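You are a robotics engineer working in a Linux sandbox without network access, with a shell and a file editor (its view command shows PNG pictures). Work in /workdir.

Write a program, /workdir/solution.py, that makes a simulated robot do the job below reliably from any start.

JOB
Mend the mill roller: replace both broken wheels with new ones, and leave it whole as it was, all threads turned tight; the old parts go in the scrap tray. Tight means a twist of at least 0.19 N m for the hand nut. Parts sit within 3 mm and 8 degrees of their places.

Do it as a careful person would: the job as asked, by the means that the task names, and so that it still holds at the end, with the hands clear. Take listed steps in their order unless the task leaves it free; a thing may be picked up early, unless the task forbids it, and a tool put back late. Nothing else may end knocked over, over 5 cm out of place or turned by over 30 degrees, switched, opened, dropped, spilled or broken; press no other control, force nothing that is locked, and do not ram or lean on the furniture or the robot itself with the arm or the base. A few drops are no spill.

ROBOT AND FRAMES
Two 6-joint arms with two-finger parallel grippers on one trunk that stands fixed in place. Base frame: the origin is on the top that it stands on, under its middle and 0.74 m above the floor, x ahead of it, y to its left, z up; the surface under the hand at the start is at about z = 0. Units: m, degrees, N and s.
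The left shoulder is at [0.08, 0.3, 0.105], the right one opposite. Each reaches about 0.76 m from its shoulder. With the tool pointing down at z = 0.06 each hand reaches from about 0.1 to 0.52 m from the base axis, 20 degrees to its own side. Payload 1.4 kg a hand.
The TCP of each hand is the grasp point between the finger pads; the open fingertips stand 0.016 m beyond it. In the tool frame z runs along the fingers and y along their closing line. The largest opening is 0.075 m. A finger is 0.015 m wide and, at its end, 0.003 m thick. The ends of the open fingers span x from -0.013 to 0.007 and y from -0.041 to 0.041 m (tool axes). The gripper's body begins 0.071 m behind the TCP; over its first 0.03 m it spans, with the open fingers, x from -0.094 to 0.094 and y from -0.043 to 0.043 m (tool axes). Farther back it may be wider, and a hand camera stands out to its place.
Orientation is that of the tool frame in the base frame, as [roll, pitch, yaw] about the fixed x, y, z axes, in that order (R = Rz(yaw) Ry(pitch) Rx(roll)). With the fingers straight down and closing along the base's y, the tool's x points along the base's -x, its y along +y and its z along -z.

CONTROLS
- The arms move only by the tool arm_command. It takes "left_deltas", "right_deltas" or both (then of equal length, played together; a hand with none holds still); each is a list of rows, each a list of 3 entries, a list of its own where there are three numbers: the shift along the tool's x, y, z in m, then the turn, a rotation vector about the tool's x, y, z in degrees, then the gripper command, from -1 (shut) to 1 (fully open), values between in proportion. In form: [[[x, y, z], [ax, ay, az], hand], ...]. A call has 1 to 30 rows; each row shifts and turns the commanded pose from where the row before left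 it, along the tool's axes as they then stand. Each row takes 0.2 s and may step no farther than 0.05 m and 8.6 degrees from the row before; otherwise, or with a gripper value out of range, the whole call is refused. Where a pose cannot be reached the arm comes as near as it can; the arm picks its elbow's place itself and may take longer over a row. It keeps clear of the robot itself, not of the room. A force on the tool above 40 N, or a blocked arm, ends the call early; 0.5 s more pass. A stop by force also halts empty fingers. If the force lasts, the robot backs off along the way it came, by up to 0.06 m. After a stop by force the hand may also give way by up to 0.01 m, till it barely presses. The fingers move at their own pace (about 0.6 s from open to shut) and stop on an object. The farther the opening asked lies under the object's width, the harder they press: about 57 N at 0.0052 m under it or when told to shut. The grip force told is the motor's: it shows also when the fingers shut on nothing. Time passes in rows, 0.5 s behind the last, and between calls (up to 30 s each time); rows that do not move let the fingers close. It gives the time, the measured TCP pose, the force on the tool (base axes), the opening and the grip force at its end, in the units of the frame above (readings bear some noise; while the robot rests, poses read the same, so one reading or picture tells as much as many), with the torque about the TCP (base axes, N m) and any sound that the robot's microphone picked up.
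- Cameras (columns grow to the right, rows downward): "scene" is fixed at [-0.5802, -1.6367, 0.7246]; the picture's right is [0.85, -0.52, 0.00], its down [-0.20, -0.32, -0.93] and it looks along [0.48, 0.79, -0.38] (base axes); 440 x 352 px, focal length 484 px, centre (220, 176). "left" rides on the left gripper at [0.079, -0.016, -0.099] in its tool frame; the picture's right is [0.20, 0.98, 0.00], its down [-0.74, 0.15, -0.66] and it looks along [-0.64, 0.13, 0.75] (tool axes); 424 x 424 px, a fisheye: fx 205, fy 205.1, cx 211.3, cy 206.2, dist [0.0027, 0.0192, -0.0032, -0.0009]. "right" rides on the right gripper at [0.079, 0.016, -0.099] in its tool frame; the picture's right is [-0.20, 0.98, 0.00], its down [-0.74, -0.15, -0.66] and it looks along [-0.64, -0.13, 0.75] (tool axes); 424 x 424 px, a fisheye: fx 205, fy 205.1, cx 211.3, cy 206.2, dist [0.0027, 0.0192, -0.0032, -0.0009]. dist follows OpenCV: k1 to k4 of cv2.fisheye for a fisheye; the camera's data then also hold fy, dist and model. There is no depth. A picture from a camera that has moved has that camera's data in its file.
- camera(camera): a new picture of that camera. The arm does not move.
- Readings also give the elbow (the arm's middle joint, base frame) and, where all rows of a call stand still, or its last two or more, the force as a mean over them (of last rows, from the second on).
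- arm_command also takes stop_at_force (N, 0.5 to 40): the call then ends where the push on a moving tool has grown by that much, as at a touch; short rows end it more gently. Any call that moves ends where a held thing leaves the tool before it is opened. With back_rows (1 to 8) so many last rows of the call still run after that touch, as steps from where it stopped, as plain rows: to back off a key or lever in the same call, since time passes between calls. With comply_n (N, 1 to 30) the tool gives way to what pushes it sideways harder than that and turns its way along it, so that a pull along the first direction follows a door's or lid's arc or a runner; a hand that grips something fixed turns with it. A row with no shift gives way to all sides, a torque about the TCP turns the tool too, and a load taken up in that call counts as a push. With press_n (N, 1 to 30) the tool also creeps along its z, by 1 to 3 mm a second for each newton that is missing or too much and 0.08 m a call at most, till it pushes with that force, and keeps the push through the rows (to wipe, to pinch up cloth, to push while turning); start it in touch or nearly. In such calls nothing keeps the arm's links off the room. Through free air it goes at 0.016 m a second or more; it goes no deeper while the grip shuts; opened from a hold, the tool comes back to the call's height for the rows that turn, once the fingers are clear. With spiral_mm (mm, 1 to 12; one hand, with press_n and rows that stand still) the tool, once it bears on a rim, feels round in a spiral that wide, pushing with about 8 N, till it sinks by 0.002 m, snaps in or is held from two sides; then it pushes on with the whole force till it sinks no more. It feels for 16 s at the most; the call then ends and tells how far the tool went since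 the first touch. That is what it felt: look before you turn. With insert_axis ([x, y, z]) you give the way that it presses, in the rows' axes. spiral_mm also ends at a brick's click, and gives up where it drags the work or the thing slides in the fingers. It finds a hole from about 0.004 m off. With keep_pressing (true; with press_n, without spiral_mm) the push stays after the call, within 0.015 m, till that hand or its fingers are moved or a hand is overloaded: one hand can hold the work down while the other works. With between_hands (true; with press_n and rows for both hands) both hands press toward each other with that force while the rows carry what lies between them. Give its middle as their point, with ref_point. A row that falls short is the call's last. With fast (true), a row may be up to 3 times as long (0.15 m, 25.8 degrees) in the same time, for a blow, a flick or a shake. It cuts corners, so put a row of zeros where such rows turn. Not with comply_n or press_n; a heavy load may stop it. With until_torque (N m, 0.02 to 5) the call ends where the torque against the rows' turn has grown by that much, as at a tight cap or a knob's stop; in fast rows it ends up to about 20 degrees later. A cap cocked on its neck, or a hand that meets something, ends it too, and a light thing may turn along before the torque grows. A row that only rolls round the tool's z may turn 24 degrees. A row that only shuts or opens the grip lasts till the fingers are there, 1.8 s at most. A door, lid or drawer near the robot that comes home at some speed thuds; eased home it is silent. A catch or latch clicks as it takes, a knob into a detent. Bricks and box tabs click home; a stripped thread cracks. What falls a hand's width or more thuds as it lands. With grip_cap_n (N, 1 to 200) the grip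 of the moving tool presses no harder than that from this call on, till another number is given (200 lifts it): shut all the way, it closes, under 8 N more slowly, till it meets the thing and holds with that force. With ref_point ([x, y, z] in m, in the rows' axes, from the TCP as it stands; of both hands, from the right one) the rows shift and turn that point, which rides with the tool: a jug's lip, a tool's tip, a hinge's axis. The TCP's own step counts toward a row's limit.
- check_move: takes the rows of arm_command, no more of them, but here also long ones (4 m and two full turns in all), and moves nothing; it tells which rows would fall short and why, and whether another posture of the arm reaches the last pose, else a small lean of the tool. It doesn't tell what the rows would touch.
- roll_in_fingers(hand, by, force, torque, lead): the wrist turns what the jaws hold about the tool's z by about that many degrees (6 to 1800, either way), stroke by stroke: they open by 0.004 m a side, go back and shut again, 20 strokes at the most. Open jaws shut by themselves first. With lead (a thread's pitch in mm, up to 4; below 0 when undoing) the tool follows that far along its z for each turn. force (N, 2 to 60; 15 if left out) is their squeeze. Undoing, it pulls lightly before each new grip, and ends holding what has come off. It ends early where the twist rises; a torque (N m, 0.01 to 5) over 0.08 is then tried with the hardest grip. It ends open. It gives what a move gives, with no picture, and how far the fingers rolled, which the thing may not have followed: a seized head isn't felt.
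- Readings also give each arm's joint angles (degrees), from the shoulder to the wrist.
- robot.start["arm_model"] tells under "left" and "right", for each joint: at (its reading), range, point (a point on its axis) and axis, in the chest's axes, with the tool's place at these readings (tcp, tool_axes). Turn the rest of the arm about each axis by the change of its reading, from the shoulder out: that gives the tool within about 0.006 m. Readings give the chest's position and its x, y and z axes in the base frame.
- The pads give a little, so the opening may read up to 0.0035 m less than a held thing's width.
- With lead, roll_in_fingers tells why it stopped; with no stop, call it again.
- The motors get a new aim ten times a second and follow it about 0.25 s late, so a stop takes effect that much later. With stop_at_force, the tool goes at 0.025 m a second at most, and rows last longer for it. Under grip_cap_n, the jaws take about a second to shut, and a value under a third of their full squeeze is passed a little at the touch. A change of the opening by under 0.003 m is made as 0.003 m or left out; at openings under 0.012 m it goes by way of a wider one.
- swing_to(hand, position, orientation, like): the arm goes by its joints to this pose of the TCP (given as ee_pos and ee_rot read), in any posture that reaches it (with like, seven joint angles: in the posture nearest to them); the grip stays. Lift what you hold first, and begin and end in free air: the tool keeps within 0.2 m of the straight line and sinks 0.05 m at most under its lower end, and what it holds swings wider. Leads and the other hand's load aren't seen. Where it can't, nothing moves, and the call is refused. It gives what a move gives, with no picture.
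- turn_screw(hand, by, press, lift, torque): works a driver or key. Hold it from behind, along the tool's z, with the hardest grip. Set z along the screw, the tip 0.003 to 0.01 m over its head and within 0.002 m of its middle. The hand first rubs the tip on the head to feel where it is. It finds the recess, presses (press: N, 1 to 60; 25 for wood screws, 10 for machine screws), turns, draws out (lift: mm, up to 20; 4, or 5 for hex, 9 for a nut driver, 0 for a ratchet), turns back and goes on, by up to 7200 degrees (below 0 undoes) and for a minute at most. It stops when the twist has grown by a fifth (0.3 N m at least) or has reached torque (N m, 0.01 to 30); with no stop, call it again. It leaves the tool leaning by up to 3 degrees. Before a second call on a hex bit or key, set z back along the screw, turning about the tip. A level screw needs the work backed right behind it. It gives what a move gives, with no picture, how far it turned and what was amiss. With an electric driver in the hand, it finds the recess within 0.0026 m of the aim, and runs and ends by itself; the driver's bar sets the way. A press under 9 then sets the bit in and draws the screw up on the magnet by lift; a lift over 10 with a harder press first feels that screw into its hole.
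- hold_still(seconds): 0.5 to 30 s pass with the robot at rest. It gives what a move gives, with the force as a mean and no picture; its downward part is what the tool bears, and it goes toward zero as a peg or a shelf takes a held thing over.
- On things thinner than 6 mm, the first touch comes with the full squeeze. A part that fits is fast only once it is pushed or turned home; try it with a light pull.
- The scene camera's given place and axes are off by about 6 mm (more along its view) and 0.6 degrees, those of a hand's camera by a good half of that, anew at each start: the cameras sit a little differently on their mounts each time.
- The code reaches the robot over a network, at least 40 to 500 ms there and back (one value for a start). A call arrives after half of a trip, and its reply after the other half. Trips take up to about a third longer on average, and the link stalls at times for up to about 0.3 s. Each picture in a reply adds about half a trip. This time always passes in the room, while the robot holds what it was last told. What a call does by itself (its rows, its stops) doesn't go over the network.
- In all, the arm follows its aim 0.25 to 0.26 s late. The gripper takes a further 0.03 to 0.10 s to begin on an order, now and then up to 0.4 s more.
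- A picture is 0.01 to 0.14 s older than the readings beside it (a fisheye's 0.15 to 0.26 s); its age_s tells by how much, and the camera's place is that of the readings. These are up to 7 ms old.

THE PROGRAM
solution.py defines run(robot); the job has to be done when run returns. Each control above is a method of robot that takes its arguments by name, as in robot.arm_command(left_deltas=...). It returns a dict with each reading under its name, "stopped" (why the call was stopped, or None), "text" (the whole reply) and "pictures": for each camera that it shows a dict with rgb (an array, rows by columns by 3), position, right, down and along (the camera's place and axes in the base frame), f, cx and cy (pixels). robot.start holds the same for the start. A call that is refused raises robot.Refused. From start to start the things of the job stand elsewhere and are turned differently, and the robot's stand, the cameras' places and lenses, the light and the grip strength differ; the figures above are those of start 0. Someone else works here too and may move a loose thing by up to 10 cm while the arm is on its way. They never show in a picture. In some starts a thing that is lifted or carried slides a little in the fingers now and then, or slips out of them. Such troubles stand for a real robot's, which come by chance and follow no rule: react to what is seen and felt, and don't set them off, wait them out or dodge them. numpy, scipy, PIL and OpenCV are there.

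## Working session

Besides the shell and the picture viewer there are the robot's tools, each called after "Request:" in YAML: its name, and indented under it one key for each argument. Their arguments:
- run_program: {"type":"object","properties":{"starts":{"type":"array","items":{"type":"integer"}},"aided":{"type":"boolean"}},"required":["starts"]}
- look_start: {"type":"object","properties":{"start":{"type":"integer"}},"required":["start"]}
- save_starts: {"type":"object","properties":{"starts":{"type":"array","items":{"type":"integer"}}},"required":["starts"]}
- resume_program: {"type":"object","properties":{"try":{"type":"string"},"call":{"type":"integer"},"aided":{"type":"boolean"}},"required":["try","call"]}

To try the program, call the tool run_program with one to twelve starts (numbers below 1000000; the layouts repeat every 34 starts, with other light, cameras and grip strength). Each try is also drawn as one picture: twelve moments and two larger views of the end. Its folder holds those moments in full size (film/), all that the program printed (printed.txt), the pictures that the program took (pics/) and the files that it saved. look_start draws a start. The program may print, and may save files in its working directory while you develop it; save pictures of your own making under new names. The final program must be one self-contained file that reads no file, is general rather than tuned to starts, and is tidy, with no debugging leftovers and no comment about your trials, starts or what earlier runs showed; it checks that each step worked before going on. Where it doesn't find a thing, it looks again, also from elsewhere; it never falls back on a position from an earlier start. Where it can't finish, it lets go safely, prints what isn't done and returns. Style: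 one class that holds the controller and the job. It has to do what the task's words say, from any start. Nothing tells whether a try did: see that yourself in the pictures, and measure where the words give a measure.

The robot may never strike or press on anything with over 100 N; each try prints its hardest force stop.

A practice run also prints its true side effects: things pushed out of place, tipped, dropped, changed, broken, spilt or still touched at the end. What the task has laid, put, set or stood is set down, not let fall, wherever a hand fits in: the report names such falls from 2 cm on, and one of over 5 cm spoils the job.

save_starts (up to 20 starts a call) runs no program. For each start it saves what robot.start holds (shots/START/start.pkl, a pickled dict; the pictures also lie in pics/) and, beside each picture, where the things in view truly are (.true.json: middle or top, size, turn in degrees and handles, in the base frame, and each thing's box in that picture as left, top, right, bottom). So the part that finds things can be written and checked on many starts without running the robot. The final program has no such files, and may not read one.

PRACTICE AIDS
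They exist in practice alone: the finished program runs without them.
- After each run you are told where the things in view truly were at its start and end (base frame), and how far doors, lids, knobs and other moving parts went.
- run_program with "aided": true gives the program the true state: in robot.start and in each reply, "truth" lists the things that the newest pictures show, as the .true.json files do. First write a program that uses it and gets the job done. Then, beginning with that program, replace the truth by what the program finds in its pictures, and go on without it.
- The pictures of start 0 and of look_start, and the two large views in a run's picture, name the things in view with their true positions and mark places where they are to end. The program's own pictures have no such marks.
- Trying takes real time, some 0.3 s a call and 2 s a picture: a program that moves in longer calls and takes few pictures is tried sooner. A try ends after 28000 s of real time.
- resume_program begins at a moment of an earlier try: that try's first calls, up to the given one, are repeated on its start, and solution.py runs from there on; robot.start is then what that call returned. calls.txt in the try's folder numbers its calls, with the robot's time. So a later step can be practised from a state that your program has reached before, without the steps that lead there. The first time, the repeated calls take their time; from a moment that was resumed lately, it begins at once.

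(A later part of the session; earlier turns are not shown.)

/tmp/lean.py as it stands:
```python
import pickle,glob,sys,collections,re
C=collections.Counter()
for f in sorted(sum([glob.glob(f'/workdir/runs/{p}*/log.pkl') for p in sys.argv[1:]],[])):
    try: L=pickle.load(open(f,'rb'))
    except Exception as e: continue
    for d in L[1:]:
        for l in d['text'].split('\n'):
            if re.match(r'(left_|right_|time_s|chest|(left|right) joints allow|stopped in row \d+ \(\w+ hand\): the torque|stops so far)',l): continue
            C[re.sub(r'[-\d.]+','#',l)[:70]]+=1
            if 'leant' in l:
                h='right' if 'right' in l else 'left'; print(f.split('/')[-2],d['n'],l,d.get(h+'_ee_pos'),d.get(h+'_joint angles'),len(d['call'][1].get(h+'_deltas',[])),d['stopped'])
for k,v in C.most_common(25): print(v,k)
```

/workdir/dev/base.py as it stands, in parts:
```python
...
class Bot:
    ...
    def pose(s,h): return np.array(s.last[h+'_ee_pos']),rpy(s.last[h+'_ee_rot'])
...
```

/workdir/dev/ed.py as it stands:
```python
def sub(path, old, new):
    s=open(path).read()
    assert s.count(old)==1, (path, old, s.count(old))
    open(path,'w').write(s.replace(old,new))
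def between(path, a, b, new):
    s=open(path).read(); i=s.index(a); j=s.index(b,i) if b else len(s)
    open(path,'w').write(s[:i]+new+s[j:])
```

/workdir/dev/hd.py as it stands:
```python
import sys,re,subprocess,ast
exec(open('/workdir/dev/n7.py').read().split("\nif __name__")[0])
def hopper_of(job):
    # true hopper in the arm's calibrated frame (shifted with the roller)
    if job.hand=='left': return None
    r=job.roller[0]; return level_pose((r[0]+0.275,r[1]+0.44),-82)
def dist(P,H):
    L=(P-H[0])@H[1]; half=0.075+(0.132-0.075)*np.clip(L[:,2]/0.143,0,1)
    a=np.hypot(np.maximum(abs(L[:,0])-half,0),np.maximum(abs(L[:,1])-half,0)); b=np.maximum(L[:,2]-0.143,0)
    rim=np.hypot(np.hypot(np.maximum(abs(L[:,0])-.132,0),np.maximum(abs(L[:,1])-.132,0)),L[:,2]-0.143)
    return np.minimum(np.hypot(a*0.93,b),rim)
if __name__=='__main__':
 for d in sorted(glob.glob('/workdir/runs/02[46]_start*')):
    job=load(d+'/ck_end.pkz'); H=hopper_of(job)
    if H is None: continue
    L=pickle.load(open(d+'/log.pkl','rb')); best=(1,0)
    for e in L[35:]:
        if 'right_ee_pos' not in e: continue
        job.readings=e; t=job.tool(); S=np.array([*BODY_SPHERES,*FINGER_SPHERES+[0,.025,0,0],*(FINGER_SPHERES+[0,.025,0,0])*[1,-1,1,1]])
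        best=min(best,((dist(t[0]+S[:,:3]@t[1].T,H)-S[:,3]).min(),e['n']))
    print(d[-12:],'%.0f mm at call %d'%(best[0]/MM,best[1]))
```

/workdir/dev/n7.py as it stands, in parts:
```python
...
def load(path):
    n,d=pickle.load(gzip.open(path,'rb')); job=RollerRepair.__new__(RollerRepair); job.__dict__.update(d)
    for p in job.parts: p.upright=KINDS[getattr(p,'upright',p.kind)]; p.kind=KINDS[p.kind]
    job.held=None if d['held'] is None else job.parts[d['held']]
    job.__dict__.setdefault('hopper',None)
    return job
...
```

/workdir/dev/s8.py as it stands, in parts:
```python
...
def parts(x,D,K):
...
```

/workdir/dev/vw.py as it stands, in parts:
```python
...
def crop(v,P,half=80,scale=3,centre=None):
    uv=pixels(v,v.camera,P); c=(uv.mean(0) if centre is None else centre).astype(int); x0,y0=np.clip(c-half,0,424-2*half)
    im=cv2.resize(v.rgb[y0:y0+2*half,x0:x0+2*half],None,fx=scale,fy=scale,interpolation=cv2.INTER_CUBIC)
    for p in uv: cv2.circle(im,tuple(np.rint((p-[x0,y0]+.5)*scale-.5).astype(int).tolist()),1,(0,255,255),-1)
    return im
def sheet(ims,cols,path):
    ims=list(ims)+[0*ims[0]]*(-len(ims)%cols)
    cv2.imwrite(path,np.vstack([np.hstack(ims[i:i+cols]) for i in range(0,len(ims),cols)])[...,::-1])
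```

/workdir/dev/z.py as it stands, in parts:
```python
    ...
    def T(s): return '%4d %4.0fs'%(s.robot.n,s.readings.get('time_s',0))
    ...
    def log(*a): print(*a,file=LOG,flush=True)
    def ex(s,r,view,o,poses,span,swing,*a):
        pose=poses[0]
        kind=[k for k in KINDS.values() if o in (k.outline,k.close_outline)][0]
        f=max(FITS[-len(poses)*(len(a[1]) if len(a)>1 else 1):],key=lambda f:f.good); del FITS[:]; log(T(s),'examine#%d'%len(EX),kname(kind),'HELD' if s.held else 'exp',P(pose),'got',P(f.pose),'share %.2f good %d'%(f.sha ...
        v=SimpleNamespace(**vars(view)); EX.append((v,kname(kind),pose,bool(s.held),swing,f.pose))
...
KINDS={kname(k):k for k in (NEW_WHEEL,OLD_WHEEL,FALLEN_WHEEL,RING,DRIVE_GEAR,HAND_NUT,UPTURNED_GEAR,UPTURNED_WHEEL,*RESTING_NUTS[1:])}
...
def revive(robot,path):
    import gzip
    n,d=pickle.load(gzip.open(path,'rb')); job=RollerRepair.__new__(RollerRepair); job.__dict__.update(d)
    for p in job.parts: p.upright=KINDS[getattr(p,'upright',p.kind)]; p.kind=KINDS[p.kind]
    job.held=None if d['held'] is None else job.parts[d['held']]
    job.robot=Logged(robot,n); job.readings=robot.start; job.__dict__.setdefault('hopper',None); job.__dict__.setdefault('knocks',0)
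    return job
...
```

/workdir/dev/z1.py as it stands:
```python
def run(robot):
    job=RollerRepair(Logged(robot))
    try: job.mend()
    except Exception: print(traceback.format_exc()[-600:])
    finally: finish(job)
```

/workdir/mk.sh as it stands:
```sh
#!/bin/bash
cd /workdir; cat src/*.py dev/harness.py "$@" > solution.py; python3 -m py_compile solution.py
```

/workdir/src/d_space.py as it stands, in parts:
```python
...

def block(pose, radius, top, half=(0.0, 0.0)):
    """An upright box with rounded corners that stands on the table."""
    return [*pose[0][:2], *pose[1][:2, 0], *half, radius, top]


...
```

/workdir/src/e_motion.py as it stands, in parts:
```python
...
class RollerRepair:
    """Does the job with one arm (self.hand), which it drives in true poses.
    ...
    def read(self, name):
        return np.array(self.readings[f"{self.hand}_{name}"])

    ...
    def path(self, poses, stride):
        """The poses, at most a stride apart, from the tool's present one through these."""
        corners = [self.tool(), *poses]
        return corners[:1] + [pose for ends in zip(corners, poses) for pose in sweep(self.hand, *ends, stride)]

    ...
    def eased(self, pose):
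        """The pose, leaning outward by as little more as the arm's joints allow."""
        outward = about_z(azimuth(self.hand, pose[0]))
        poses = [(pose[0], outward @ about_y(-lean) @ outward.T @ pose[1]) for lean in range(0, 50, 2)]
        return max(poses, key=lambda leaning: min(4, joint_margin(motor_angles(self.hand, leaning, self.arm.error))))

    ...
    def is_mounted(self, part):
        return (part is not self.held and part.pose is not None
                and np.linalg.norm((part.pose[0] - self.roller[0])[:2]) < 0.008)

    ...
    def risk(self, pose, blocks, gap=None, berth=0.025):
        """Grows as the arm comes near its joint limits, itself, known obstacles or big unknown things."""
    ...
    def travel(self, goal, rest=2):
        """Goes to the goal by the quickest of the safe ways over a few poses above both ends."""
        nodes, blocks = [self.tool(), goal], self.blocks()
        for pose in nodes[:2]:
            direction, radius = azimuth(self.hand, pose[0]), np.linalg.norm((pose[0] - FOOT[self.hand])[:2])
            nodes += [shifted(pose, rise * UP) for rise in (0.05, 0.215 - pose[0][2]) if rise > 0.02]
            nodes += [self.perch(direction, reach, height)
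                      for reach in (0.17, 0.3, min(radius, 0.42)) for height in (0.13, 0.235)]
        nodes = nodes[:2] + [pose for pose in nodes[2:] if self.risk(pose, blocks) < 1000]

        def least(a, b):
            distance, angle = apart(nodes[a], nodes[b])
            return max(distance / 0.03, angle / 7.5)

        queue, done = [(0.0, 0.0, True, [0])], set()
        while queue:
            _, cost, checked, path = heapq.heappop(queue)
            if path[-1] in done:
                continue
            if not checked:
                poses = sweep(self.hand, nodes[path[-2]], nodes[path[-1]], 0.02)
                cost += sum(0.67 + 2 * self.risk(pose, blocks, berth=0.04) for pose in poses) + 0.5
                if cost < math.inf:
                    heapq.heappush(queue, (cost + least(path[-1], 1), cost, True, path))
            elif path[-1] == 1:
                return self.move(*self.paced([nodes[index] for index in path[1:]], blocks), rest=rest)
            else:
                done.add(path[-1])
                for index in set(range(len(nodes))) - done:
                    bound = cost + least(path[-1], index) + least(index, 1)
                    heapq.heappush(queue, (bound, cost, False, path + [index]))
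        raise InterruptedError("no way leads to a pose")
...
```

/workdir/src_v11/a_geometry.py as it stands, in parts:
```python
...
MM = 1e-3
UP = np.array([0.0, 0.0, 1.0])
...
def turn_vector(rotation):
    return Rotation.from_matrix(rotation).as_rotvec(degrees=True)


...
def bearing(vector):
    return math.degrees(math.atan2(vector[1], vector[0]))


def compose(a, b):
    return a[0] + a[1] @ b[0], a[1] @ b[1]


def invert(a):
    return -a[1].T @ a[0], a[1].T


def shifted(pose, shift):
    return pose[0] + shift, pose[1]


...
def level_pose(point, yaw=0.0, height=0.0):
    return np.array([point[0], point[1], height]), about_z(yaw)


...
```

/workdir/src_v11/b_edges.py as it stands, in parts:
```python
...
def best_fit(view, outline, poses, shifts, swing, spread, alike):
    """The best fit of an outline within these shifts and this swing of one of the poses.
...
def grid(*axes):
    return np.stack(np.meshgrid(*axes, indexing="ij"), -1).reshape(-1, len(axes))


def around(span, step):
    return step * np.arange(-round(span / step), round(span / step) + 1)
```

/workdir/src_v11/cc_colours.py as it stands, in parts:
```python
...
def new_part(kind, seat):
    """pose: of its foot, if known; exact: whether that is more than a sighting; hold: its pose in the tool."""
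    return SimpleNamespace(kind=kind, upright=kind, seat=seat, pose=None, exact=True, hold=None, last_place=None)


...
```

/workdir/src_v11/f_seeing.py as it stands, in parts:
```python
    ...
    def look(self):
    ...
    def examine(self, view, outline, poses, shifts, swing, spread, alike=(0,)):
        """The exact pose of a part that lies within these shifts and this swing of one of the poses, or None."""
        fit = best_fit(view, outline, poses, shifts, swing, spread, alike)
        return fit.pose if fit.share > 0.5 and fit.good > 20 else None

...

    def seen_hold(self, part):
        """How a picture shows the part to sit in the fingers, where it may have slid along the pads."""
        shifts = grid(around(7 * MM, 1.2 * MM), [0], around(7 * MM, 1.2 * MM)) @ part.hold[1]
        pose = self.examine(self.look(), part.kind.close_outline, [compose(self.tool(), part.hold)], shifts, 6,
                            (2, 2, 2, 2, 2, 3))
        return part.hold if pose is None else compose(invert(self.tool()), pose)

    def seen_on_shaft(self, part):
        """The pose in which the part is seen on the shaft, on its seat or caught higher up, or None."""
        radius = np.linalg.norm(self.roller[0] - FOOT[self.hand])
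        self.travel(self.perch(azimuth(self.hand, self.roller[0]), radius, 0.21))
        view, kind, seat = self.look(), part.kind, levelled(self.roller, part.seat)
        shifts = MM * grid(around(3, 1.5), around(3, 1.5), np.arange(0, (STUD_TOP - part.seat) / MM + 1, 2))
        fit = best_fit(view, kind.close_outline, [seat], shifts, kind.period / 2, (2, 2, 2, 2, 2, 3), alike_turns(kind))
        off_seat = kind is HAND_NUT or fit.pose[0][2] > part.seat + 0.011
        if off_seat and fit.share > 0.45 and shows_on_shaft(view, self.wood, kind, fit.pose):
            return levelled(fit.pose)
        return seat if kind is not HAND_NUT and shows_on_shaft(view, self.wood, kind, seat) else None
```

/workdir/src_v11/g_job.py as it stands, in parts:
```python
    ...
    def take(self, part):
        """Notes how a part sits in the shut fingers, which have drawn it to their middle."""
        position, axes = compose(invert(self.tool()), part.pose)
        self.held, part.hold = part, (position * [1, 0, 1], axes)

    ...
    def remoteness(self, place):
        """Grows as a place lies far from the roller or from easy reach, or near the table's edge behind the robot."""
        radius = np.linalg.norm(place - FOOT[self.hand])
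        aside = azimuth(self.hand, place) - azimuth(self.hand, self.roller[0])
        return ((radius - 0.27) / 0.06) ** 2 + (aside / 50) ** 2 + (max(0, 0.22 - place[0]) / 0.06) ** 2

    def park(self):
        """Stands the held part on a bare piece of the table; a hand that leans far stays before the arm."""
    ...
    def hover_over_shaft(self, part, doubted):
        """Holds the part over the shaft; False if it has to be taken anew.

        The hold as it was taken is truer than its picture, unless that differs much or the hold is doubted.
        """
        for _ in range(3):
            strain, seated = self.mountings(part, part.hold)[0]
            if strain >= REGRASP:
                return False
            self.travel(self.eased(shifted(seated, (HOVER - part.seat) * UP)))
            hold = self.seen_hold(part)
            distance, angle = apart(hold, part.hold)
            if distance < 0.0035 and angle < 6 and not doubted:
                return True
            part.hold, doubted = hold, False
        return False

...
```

```bash
cd /workdir; cat > /tmp/v3.py <<'E'
exec(open('/workdir/dev/vw.py').read())
ims=[]
for d,i in (('058_start877',39),('026_start58',28),('033_start432',29),('053_start688',49)):
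    try: v,k,pose,held,sw,got=pickle.load(open(f'/workdir/runs/{d}/ex.pkl','rb'))[i]
    except Exception as e: print(d,e); continue
    tool=compose(v.camera,invert(v.mount)); hold=compose(invert(tool),pose); o=KINDS[k].close_outline
    shifts = grid(around(7 * MM, 1.2 * MM), [0], around(7 * MM, 1.2 * MM)) @ hold[1]
    for drop,sp in((0,2),(.012,2),(.012,5)):
        f=best_fit(v,o,[shifted(pose,-drop*UP)],shifts,6,(2,2,2,sp,sp,3),(0,))
        print(d,k,drop,sp,((f.pose[0]-pose[0])/MM).round(1),'tilt',turn_vector(tool[1].T@f.pose[1]@hold[1].T).round(1),round(f.share,2),f.good)
        g=f.pose; P=o(compose(invert(g),v.camera)[0]).points@g[1].T+g[0]; ims.append(crop(v,P,56,2))
sheet(ims,6,'/workdir/pics/ex.png')
E
python3 /tmp/v3.py
```

```text
058_start877 hand nut 0 2 [ -3.5  -3.6 -11.2] tilt [-2.4  2.9 -7.8] 0.31 19
058_start877 hand nut 0.012 2 [ -0.8  -1.  -15.2] tilt [ 0.2 -1.9  4.1] 0.86 60
058_start877 hand nut 0.012 5 [ -0.7  -0.9 -15.3] tilt [ 0.1 -2.1  4.1] 0.84 59
026_start58 [Errno 2] No such file or directory: '/workdir/runs/026_start58/ex.pkl'
033_start432 [Errno 2] No such file or directory: '/workdir/runs/033_start432/ex.pkl'
053_start688 hand nut 0 2 [ 5.2  2.6 -2.4] tilt [ 2.8 -0.1  4. ] 0.55 38
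053_start688 hand nut 0.012 2 [ 3.5  1.2 -1.8] tilt [ 0.5 -0.1  1.3] 0.69 46
053_start688 hand nut 0.012 5 [ 3.5  1.2 -1.8] tilt [ 0.5 -0.1  1.3] 0.69 46
```

View /workdir/pics/ex.png

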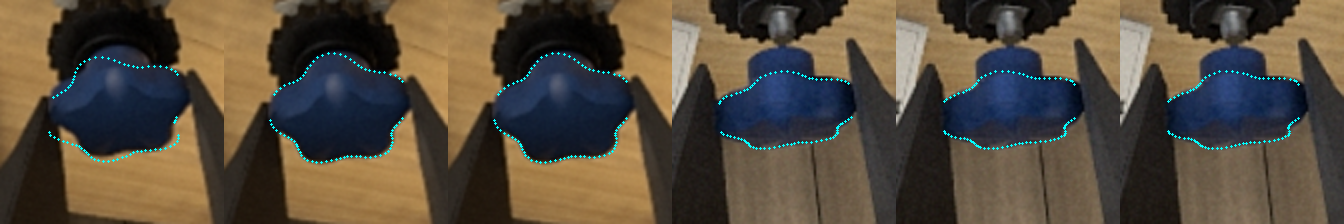

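```bash
cd /workdir; cat > /tmp/e5.py <<'E'
import sys; sys.path.insert(0,'/workdir/dev')
from ed import *
M='/workdir/src/e_motion.py'; D='/workdir/src/d_space.py'; F='/workdir/src/f_seeing.py'; G='/workdir/src/g_job.py'; C='/workdir/src/cc_colours.py'
between(F,'    def seen_hold(','    def seen_on_shaft','''    def seen_hold(self, part):
        """How a picture shows the part to sit in the fingers, where it may have slid along the pads, or None."""
        shifts = grid(around(7 * MM, 1.2 * MM), [0], around(7 * MM, 1.2 * MM)) @ part.hold[1]
        poses = [shifted(compose(self.tool(), part.hold), -drop * UP) for drop in (0, 0.45 * part.kind.height)]
        pose = self.examine(self.look(), part.kind.close_outline, poses, shifts, 6, (2, 2, 2, 2, 2, 3))
        return pose and compose(invert(self.tool()), pose)

''')
sub(G,'''        The hold as it was taken is truer than its picture, unless that differs much or the hold is doubted.
''','''        The hold as it was taken is truer than its picture, unless that differs much or the hold is doubted.
        A part that can't be made out in the fingers is taken anew once, and then put on by feel.
''')
sub(G,'''            hold = self.seen_hold(part)
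''','''            hold = self.seen_hold(part)
            if hold is None:
                part.times_unseen += 1
                return part.times_unseen > 1
''')
sub(C,'''    return SimpleNamespace(kind=kind, upright=kind, seat=seat, pose=None, exact=True, hold=None, last_place=None)
''','''    return SimpleNamespace(kind=kind, upright=kind, seat=seat, pose=None, exact=True, hold=None, last_place=None,
                           times_unseen=0)
''')
sub(D,'''def block(pose''','''def edge_risk(point):
    """Grows toward the table's edge, at which the robot stands; what falls there may roll off."""
    return (max(0, 0.22 - point[0]) / 0.06) ** 2


def block(pose''')
sub(G,''' + (max(0, 0.22 - place[0]) / 0.06) ** 2''',''' + edge_risk(place)''')
sub(G,'''or from easy reach, or near the table's edge behind the robot."""''','''or from easy reach, or near the table's edge."""''')
sub(M,'''                cost += sum(0.67 + 2 * self.risk(pose, blocks, berth=0.04) for pose in poses) + 0.5
''','''                cost += sum(0.67 + 2 * self.risk(pose, blocks, berth=0.04) for pose in poses) + 0.5
                cost += sum(3 * edge_risk(pose[0]) for pose in poses if self.held)
''')
E
python3 /tmp/e5.py; cat > /tmp/h9.py <<'E'
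exec(open('/workdir/dev/n7.py').read().split("\nif __name")[0])
import glob,re
for d in sorted(glob.glob('/workdir/runs/05[78]*')):
    T=open(d+'/trace.txt').read().split('\n'); n=[int(l.split()[0]) for l in T if 'nut free' in l][0]
    j=load(min(glob.glob(d+'/ck_remove0_*.pkz'),key=len)); L=pickle.load(open(d+'/log.pkl','rb')); j.readings=L[n+1]
    p=j.parts[0]; p.pose=level_pose(j.roller[0],0,j.tool()[0][2]-.02); j.take(p)
    class Stop(Exception): pass
    def move(*poses,**k):
        P=np.array([q[0] for q in poses])-j.roller[0]; r=np.linalg.norm(P[:,:2],axis=1); i=np.argmax(r>0.05)
        print(d[-3:],'exit dir %.0f'%bearing(P[i]),'z %.0f max %.0f'%(P[i,2]/MM,P[:,2].max()/MM),'goal',(poses[-1][0]/MM).round(),len(poses)); raise Stop
    j.move=move
    try: j.park()
    except Stop: pass
E
python3 /tmp/h9.py
```

```text
850 exit dir 28 z 221 max 235 goal [197. -60.  80.] 17
851 exit dir 33 z 219 max 235 goal [ 387. -210.   80.] 17
852 exit dir 71 z 220 max 235 goal [328. 231.  80.] 12
853 exit dir 72 z 216 max 235 goal [262. -55.  80.] 12
854 exit dir 93 z 216 max 235 goal [188. -19.  80.] 14
855 exit dir 90 z 216 max 235 goal [188. -20.  80.] 14
856 exit dir 53 z 215 max 235 goal [285. -72.  80.] 15
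858 exit dir 18 z 222 max 235 goal [156. -29.  80.] 18
859 exit dir 78 z 218 max 235 goal [219. -69.  80.] 12
860 exit dir 86 z 213 max 235 goal [194.  -9.  80.] 15
861 exit dir 84 z 217 max 235 goal [193. -65.  80.] 12
874 exit dir 42 z 224 max 235 goal [167.   0.  80.] 18
875 exit dir 72 z 216 max 235 goal [277. -39.  80.] 12
876 exit dir 33 z 219 max 235 goal [197. -58.  80.] 17
877 exit dir 94 z 217 max 235 goal [193. -11.  80.] 12
878 exit dir 77 z 225 max 235 goal [224. -61.  80.] 14
879 exit dir 78 z 216 max 235 goal [230. -53.  80.] 12
880 exit dir 88 z 217 max 235 goal [188. -20.  80.] 14
881 exit dir 37 z 212 max 235 goal [309. -84.  80.] 14
882 exit dir 32 z 218 max 235 goal [198. -58.  80.] 17
883 exit dir 84 z 216 max 235 goal [218. -70.  80.] 12
891 exit dir 29 z 210 max 235 goal [ 310. -127.   80.] 14
894 exit dir 86 z 214 max 235 goal [193. -11.  80.] 15
```

```bash
cd /workdir; cat > /tmp/e6.py <<'E'
import sys; sys.path.insert(0,'/workdir/dev')
from ed import *
M='/workdir/src/e_motion.py'
sub(M,'sum(3 * edge_risk','sum(2 * edge_risk')
sub(M,'''        nodes = nodes[:2] + [pose for''','''        direct = self.path([goal], 0.01)
        halfway = direct[len(direct) // 2]
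        nodes += [self.eased(shifted(halfway, (height - halfway[0][2]) * UP)) for height in (0.13, 0.215)]
        nodes = nodes[:2] + [pose for''')
sub(M,'over a few poses above both ends."""','over a few poses above its ends and its middle."""')
E
python3 /tmp/e6.py; python3 /tmp/h9.py
```

```text
850 exit dir 99 z 215 max 215 goal [197. -60.  80.] 9
851 exit dir 5 z 212 max 215 goal [ 387. -210.   80.] 12
852 exit dir 71 z 220 max 235 goal [328. 231.  80.] 12
853 exit dir 66 z 211 max 215 goal [262. -55.  80.] 10
854 exit dir 91 z 215 max 215 goal [188. -19.  80.] 10
855 exit dir 88 z 215 max 215 goal [188. -20.  80.] 10
856 exit dir 53 z 215 max 235 goal [285. -72.  80.] 15
858 exit dir 18 z 222 max 235 goal [156. -29.  80.] 18
859 exit dir 78 z 215 max 215 goal [219. -69.  80.] 9
860 exit dir 85 z 211 max 215 goal [194.  -9.  80.] 12
861 exit dir 85 z 215 max 215 goal [193. -65.  80.] 11
874 exit dir 101 z 215 max 215 goal [167.   0.  80.] 9
875 exit dir 62 z 209 max 215 goal [277. -39.  80.] 10
876 exit dir 90 z 215 max 215 goal [197. -58.  80.] 10
877 exit dir 92 z 211 max 215 goal [193. -11.  80.] 10
878 exit dir 77 z 225 max 235 goal [224. -61.  80.] 14
879 exit dir 79 z 215 max 215 goal [230. -53.  80.] 9
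880 exit dir 89 z 215 max 215 goal [188. -20.  80.] 10
881 exit dir 38 z 212 max 215 goal [309. -84.  80.] 12
882 exit dir 90 z 215 max 215 goal [198. -58.  80.] 9
883 exit dir 84 z 215 max 215 goal [218. -70.  80.] 9
891 exit dir 29 z 210 max 215 goal [ 310. -127.   80.] 14
894 exit dir 85 z 211 max 215 goal [193. -11.  80.] 12
```

```bash
cd /workdir; cat > dev/slide.py <<'E'
_seize=RollerRepair.seize
DONE=set()
def seize(s,part,pose,lift):
    d={'hand nut':.014,'gear':.0045,'spacer':.0045}.get(part.kind.name,0)
    if not s.is_mounted(part) and id(part) not in DONE and not part.kind.tilt:
        DONE.add(id(part)); part.pose=shifted(part.pose,d*UP); pose=shifted(pose,d*UP)
    return _seize(s,part,pose,lift)
RollerRepair.seize=seize
E
sed -i 's/p.kind=KINDS\[p.kind\]$/p.kind=KINDS[p.kind]; p.__dict__.setdefault("times_unseen",0)/' dev/z.py; ./mk.sh dev/z.py dev/slide.py dev/z1.py; mkdir -p keep; cp -r runs/058_start877/pics keep/p877; rm -rf runs/058_*/pics runs/058_*/film
```

```text
(no output)
```

Request:
run_program:
  starts: [862,863,864,865,866,867]

```text
start 862: the program ran to its end; ended at 1010 s after 551 calls; force stops 0; side effects: none; picture: runs/059_start862/film.png
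truly, at the start (base frame, m): crusher wheel middle [0.225, -0.15, 0.034], turned -90.0 degrees; spacer middle [0.225, -0.15, 0.048], turned -90.0 degrees; crusher wheel middle [0.225, -0.15, 0.061], turned -90.0 degrees; crusher wheel middle [0.407, 0.015, 0.009], turned 116.0 degrees; spacer middle [0.225, -0.15, 0.101], turned -90.0 degrees; crusher wheel middle [0.263, 0.073, 0.009], turned 9.0 degrees; drive gear middle [0.225, -0.15, 0.141], turned -90.0 degrees; hand nut middle [0.223, -0.15, 0.163], turned -90.0 degrees; broken wheel middle [0.225, -0.15, 0.088], turned -90.0 degrees; broken wheel middle [0.225, -0.15, 0.115], turned -90.0 degrees; scrap top [0.19, -0.45, 0.004], turned -90.0 degrees; leaflet middle [0.5, -0.28, 0.133], turned -93.0 degrees; apple mill hopper middle [0.5, 0.29, 0.072], turned -82.0 degrees; scrap tray middle [0.19, -0.45, 0.015], turned -90.0 degrees
truly, at the end (base frame, m): crusher wheel middle [0.225, -0.15, 0.034], turned -90.0 degrees; spacer middle [0.225, -0.15, 0.048], turned -90.0 degrees; crusher wheel middle [0.225, -0.15, 0.061], turned -90.0 degrees; spacer middle [0.225, -0.15, 0.075], turned -90.0 degrees; crusher wheel middle [0.225, -0.15, 0.115], turned 180.0 degrees; spacer middle [0.225, -0.15, 0.101], turned -90.0 degrees; crusher wheel middle [0.225, -0.15, 0.088], turned 0.0 degrees; drive gear middle [0.225, -0.15, 0.141], turned -90.0 degrees; hand nut middle [0.224, -0.151, 0.163], turned -40.0 degrees; leaflet middle [0.5, -0.28, 0.133], turned -93.0 degrees; scrap tray middle [0.19, -0.45, 0.015], turned -90.0 degrees; apple mill hopper middle [0.5, 0.29, 0.072], turned -82.0 degrees
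The roller is mended.

start 863: the program ran to its end; ended at 1183 s after 601 calls; force stops 0; side effects: none; picture: runs/059_start863/film.png
truly, at the start (base frame, m): crusher wheel middle [0.225, -0.15, 0.034], turned -90.0 degrees; crusher wheel middle [0.225, -0.15, 0.061], turned -90.0 degrees; crusher wheel middle [0.218, -0.016, 0.009], turned 90.0 degrees; spacer middle [0.225, -0.15, 0.101], turned -90.0 degrees; crusher wheel middle [0.275, 0.156, 0.009], turned 74.0 degrees; drive gear middle [0.225, -0.15, 0.141], turned -90.0 degrees; broken wheel middle [0.225, -0.15, 0.088], turned -90.0 degrees; broken wheel middle [0.225, -0.15, 0.115], turned -90.0 degrees; scrap top [0.19, -0.45, 0.004], turned -90.0 degrees; apple mill hopper middle [0.5, 0.29, 0.072], turned -82.0 degrees; leaflet middle [0.447, -0.473, 0.133], turned -76.0 degrees; scrap tray middle [0.19, -0.45, 0.015], turned -90.0 degrees
truly, at the end (base frame, m): crusher wheel middle [0.225, -0.15, 0.034], turned -90.0 degrees; crusher wheel middle [0.225, -0.15, 0.061], turned -90.0 degrees; crusher wheel middle [0.225, -0.15, 0.088], turned 90.0 degrees; crusher wheel middle [0.225, -0.15, 0.115], turned 90.0 degrees; drive gear middle [0.225, -0.15, 0.141], turned 1.0 degrees; hand nut middle [0.224, -0.148, 0.163], turned -156.0 degrees; scrap tray middle [0.19, -0.45, 0.015], turned -90.0 degrees; apple mill hopper middle [0.5, 0.29, 0.072], turned -82.0 degrees; leaflet middle [0.448, -0.476, 0.133], turned -76.0 degrees
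Trying again: the gear slipped out of the fingers
Trying again: the gear slipped out of the fingers
Trying again: the hand nut slipped out of the fingers
The roller is mended.

start 864: the program ran to its end; ended at 1153 s after 665 calls; force stops 0; side effects: none; picture: runs/059_start864/film.png
truly, at the start (base frame, m): crusher wheel middle [0.194, 0.159, 0.034], turned 45.0 degrees; crusher wheel middle [0.194, 0.159, 0.061], turned 45.0 degrees; crusher wheel middle [0.185, 0.003, 0.009], turned 86.0 degrees; crusher wheel middle [0.101, 0.057, 0.009], turned 89.0 degrees; drive gear middle [0.194, 0.159, 0.141], turned 45.0 degrees; hand nut middle [0.196, 0.158, 0.163], turned 45.0 degrees; broken wheel middle [0.194, 0.159, 0.088], turned 45.0 degrees; broken wheel middle [0.194, 0.159, 0.115], turned 45.0 degrees; scrap top [0.431, 0.346, 0.004], turned 45.0 degrees; scrap tray middle [0.431, 0.346, 0.015], turned 45.0 degrees; leaflet middle [0.29, 0.573, 0.133], turned 33.0 degrees
truly, at the end (base frame, m): crusher wheel middle [0.195, 0.159, 0.034], turned 45.0 degrees; crusher wheel middle [0.195, 0.159, 0.061], turned 45.0 degrees; crusher wheel middle [0.195, 0.159, 0.088], turned 135.0 degrees; crusher wheel middle [0.195, 0.159, 0.115], turned 135.0 degrees; drive gear middle [0.194, 0.159, 0.141], turned 46.0 degrees; hand nut middle [0.196, 0.158, 0.163], turned 50.0 degrees; broken wheel middle [0.461, 0.373, 0.013], turned 116.0 degrees; broken wheel middle [0.411, 0.324, 0.013], turned 109.0 degrees; scrap top [0.431, 0.346, 0.004], turned 45.0 degrees; scrap tray middle [0.431, 0.346, 0.015], turned 45.0 degrees
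The roller is mended.

start 865: the program ran to its end; ended at 992 s after 551 calls; force stops 0; side effects: none; picture: runs/059_start865/film.png
truly, at the start (base frame, m): crusher wheel middle [0.225, -0.2, 0.034], turned -90.0 degrees; spacer middle [0.225, -0.2, 0.048], turned -90.0 degrees; crusher wheel middle [0.225, -0.2, 0.061], turned -90.0 degrees; spacer middle [0.225, -0.2, 0.075], turned -90.0 degrees; crusher wheel middle [0.173, -0.074, 0.009], turned -34.0 degrees; spacer middle [0.225, -0.2, 0.101], turned -90.0 degrees; crusher wheel middle [0.326, 0.019, 0.009], turned 35.0 degrees; spacer middle [0.225, -0.2, 0.128], turned -90.0 degrees; drive gear middle [0.225, -0.2, 0.141], turned -90.0 degrees; hand nut middle [0.223, -0.2, 0.163], turned -90.0 degrees; broken wheel middle [0.225, -0.2, 0.088], turned -90.0 degrees; broken wheel middle [0.225, -0.2, 0.115], turned -90.0 degrees; apple mill hopper middle [0.5, 0.24, 0.072], turned -82.0 degrees; leaflet middle [0.464, -0.431, 0.133], turned -97.0 degrees; scrap tray middle [0.19, -0.5, 0.015], turned -90.0 degrees
truly, at the end (base frame, m): crusher wheel middle [0.225, -0.2, 0.034], turned -90.0 degrees; spacer middle [0.225, -0.2, 0.048], turned -90.0 degrees; crusher wheel middle [0.225, -0.2, 0.061], turned -90.0 degrees; spacer middle [0.225, -0.2, 0.075], turned -90.0 degrees; crusher wheel middle [0.225, -0.2, 0.088], turned -91.0 degrees; spacer middle [0.225, -0.2, 0.101], turned -90.0 degrees; crusher wheel middle [0.225, -0.2, 0.115], turned 0.0 degrees; spacer middle [0.225, -0.2, 0.128], turned -89.0 degrees; drive gear middle [0.225, -0.2, 0.141], turned -89.0 degrees; hand nut middle [0.224, -0.201, 0.163], turned -42.0 degrees; broken wheel middle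 [0.193, -0.535, 0.013], turned 162.0 degrees; leaflet middle [0.464, -0.431, 0.133], turned -97.0 degrees; scrap tray middle [0.19, -0.5, 0.015], turned -90.0 degrees; apple mill hopper middle [0.5, 0.24, 0.072], turned -82.0 degrees
Trying again: the spacer is not where it was
The roller is mended.

start 866: the program ran to its end; ended at 926 s after 547 calls; force stops 0; side effects: none; picture: runs/059_start866/film.png
truly, at the start (base frame, m): crusher wheel middle [0.225, -0.2, 0.034], turned -90.0 degrees; crusher wheel middle [0.225, -0.2, 0.061], turned -90.0 degrees; crusher wheel middle [0.154, -0.053, 0.009], turned -32.0 degrees; crusher wheel middle [0.123, -0.166, 0.009], turned 18.0 degrees; drive gear middle [0.225, -0.2, 0.141], turned -90.0 degrees; hand nut middle [0.223, -0.2, 0.163], turned -90.0 degrees; broken wheel middle [0.225, -0.2, 0.088], turned -90.0 degrees; broken wheel middle [0.225, -0.2, 0.115], turned -90.0 degrees; scrap top [0.19, -0.5, 0.004], turned -90.0 degrees; leaflet middle [0.429, -0.423, 0.133], turned -102.0 degrees; apple mill hopper middle [0.5, 0.24, 0.072], turned -82.0 degrees; scrap tray middle [0.19, -0.5, 0.015], turned -90.0 degrees
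truly, at the end (base frame, m): crusher wheel middle [0.225, -0.2, 0.034], turned -90.0 degrees; crusher wheel middle [0.225, -0.2, 0.061], turned -90.0 degrees; crusher wheel middle [0.225, -0.2, 0.115], turned -90.0 degrees; crusher wheel middle [0.225, -0.2, 0.088], turned 0.0 degrees; drive gear middle [0.225, -0.2, 0.141], turned -90.0 degrees; hand nut middle [0.223, -0.201, 0.163], turned -62.0 degrees; broken wheel middle [0.191, -0.536, 0.013], turned 151.0 degrees; broken wheel middle [0.19, -0.465, 0.013], turned 160.0 degrees; leaflet middle [0.429, -0.423, 0.133], turned -102.0 degrees; scrap tray middle [0.19, -0.5, 0.015], turned -90.0 degrees; apple mill hopper middle [0.5, 0.24, 0.072], turned -82.0 degrees
The roller is mended.

start 867: the program ran to its end; ended at 1011 s after 583 calls; force stops 0; side effects: none; picture: runs/059_start867/film.png
truly, at the start (base frame, m): crusher wheel middle [0.194, 0.159, 0.034], turned 45.0 degrees; crusher wheel middle [0.194, 0.159, 0.061], turned 45.0 degrees; crusher wheel middle [0.169, -0.071, 0.009], turned -46.0 degrees; crusher wheel middle [0.277, 0.035, 0.009], turned 134.0 degrees; drive gear middle [0.194, 0.159, 0.141], turned 45.0 degrees; hand nut middle [0.196, 0.158, 0.163], turned 45.0 degrees; broken wheel middle [0.194, 0.159, 0.088], turned 45.0 degrees; broken wheel middle [0.194, 0.159, 0.115], turned 45.0 degrees; scrap top [0.431, 0.346, 0.004], turned 45.0 degrees; scrap tray middle [0.431, 0.346, 0.015], turned 45.0 degrees; leaflet middle [0.247, 0.558, 0.133], turned 29.0 degrees
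truly, at the end (base frame, m): crusher wheel middle [0.195, 0.159, 0.034], turned 45.0 degrees; crusher wheel middle [0.195, 0.159, 0.061], turned 45.0 degrees; crusher wheel middle [0.195, 0.159, 0.115], turned -44.0 degrees; crusher wheel middle [0.195, 0.159, 0.088], turned 135.0 degrees; drive gear middle [0.195, 0.159, 0.141], turned 46.0 degrees; hand nut middle [0.196, 0.159, 0.163], turned 85.0 degrees; broken wheel middle [0.413, 0.321, 0.013], turned 109.0 degrees; broken wheel middle [0.459, 0.373, 0.013], turned 116.0 degrees; scrap top [0.431, 0.346, 0.004], turned 45.0 degrees; scrap tray middle [0.431, 0.346, 0.015], turned 45.0 degrees; leaflet middle [0.247, 0.558, 0.133], turned 29.0 degrees
The roller is mended.
```

```bash
cd /workdir && ls && ls src dev && wc -l src/*.py && cat mk.sh && python3 /tmp/lean.py 059
```

```text
__pycache__
dev
keep
mk.sh
pics
runs
shots
solution.py
src
src_v10
src_v11
src_v4
src_v5
src_v6
src_v7
src_v8
src_v9
start0
summ.py
dev:
ba0.py
ba1.py
ba2.py
ba3.py
ba4.py
ba5.py
ba6.py
base.py
c1.py
c2.py
c3.py
c4.py
cal0.pkl
cal12.pkl
cal18.pkl
cal25.pkl
cal32.pkl
cal41.pkl
chv.py
cmd.py
drop.py
e1.py
e2.py
e3.py
ed.py
edge.py
exv.py
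feas.py
fing.py
fing2.py
flip.py
g1.py
harness.py
hd.py
hv.py
k1.py
k2.py
kin.py
lag.py
lean.py
lg.py
lib.py
lint.py
m1.py
mont.py
n1.py
n2.py
n3.py
n4.pkl
n4.py
n5.pkl
n5.py
n7.py
n7b.py
n7c.py
off.py
oor.py
p1.py
p2.py
p3.py
r1.py
r2.py
rep.py
s1.py
s2.py
s3.py
s4.py
s5.py
s6.py
s7.py
s8.py
selfc.pkl
selfc2.pkl
selffit.py
selffit2.py
selffit3.py
selfx.pkl
sh.py
slide.py
st.py
t1.py
t7.py
t9.py
tr.sh
vis.py
vw.py
x1.py
x2.py
x3.py
x4.py
x5.py
x6.py
x7.py
y1.py
z.py
z1.py
z2.py
z3.py

src:
a_geometry.py
b_edges.py
c_models.py
cc_colours.py
cd_calibration.py
d_space.py
e_motion.py
f_seeing.py
g_job.py
  200 src/a_geometry.py
  212 src/b_edges.py
  186 src/c_models.py
  182 src/cc_colours.py
   67 src/cd_calibration.py
  167 src/d_space.py
  249 src/e_motion.py
  174 src/f_seeing.py
  465 src/g_job.py
 1902 total
#!/bin/bash
cd /workdir; cat src/*.py dev/harness.py "$@" > solution.py; python3 -m py_compile solution.py
526 taken
4 the left tool went since the first touch: [#, #, #]
4 stopped in row # (left hand): the force on the tool changed by as much
3 stopped in row # (right hand): the held thing left the tool; the comma
2 stopped in row # (left hand): it sank and bears again, or is held from
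1 the right tool went since the first touch: [#, #, #]
1 stopped in row # (right hand): it sank and bears again, or is held fro
```

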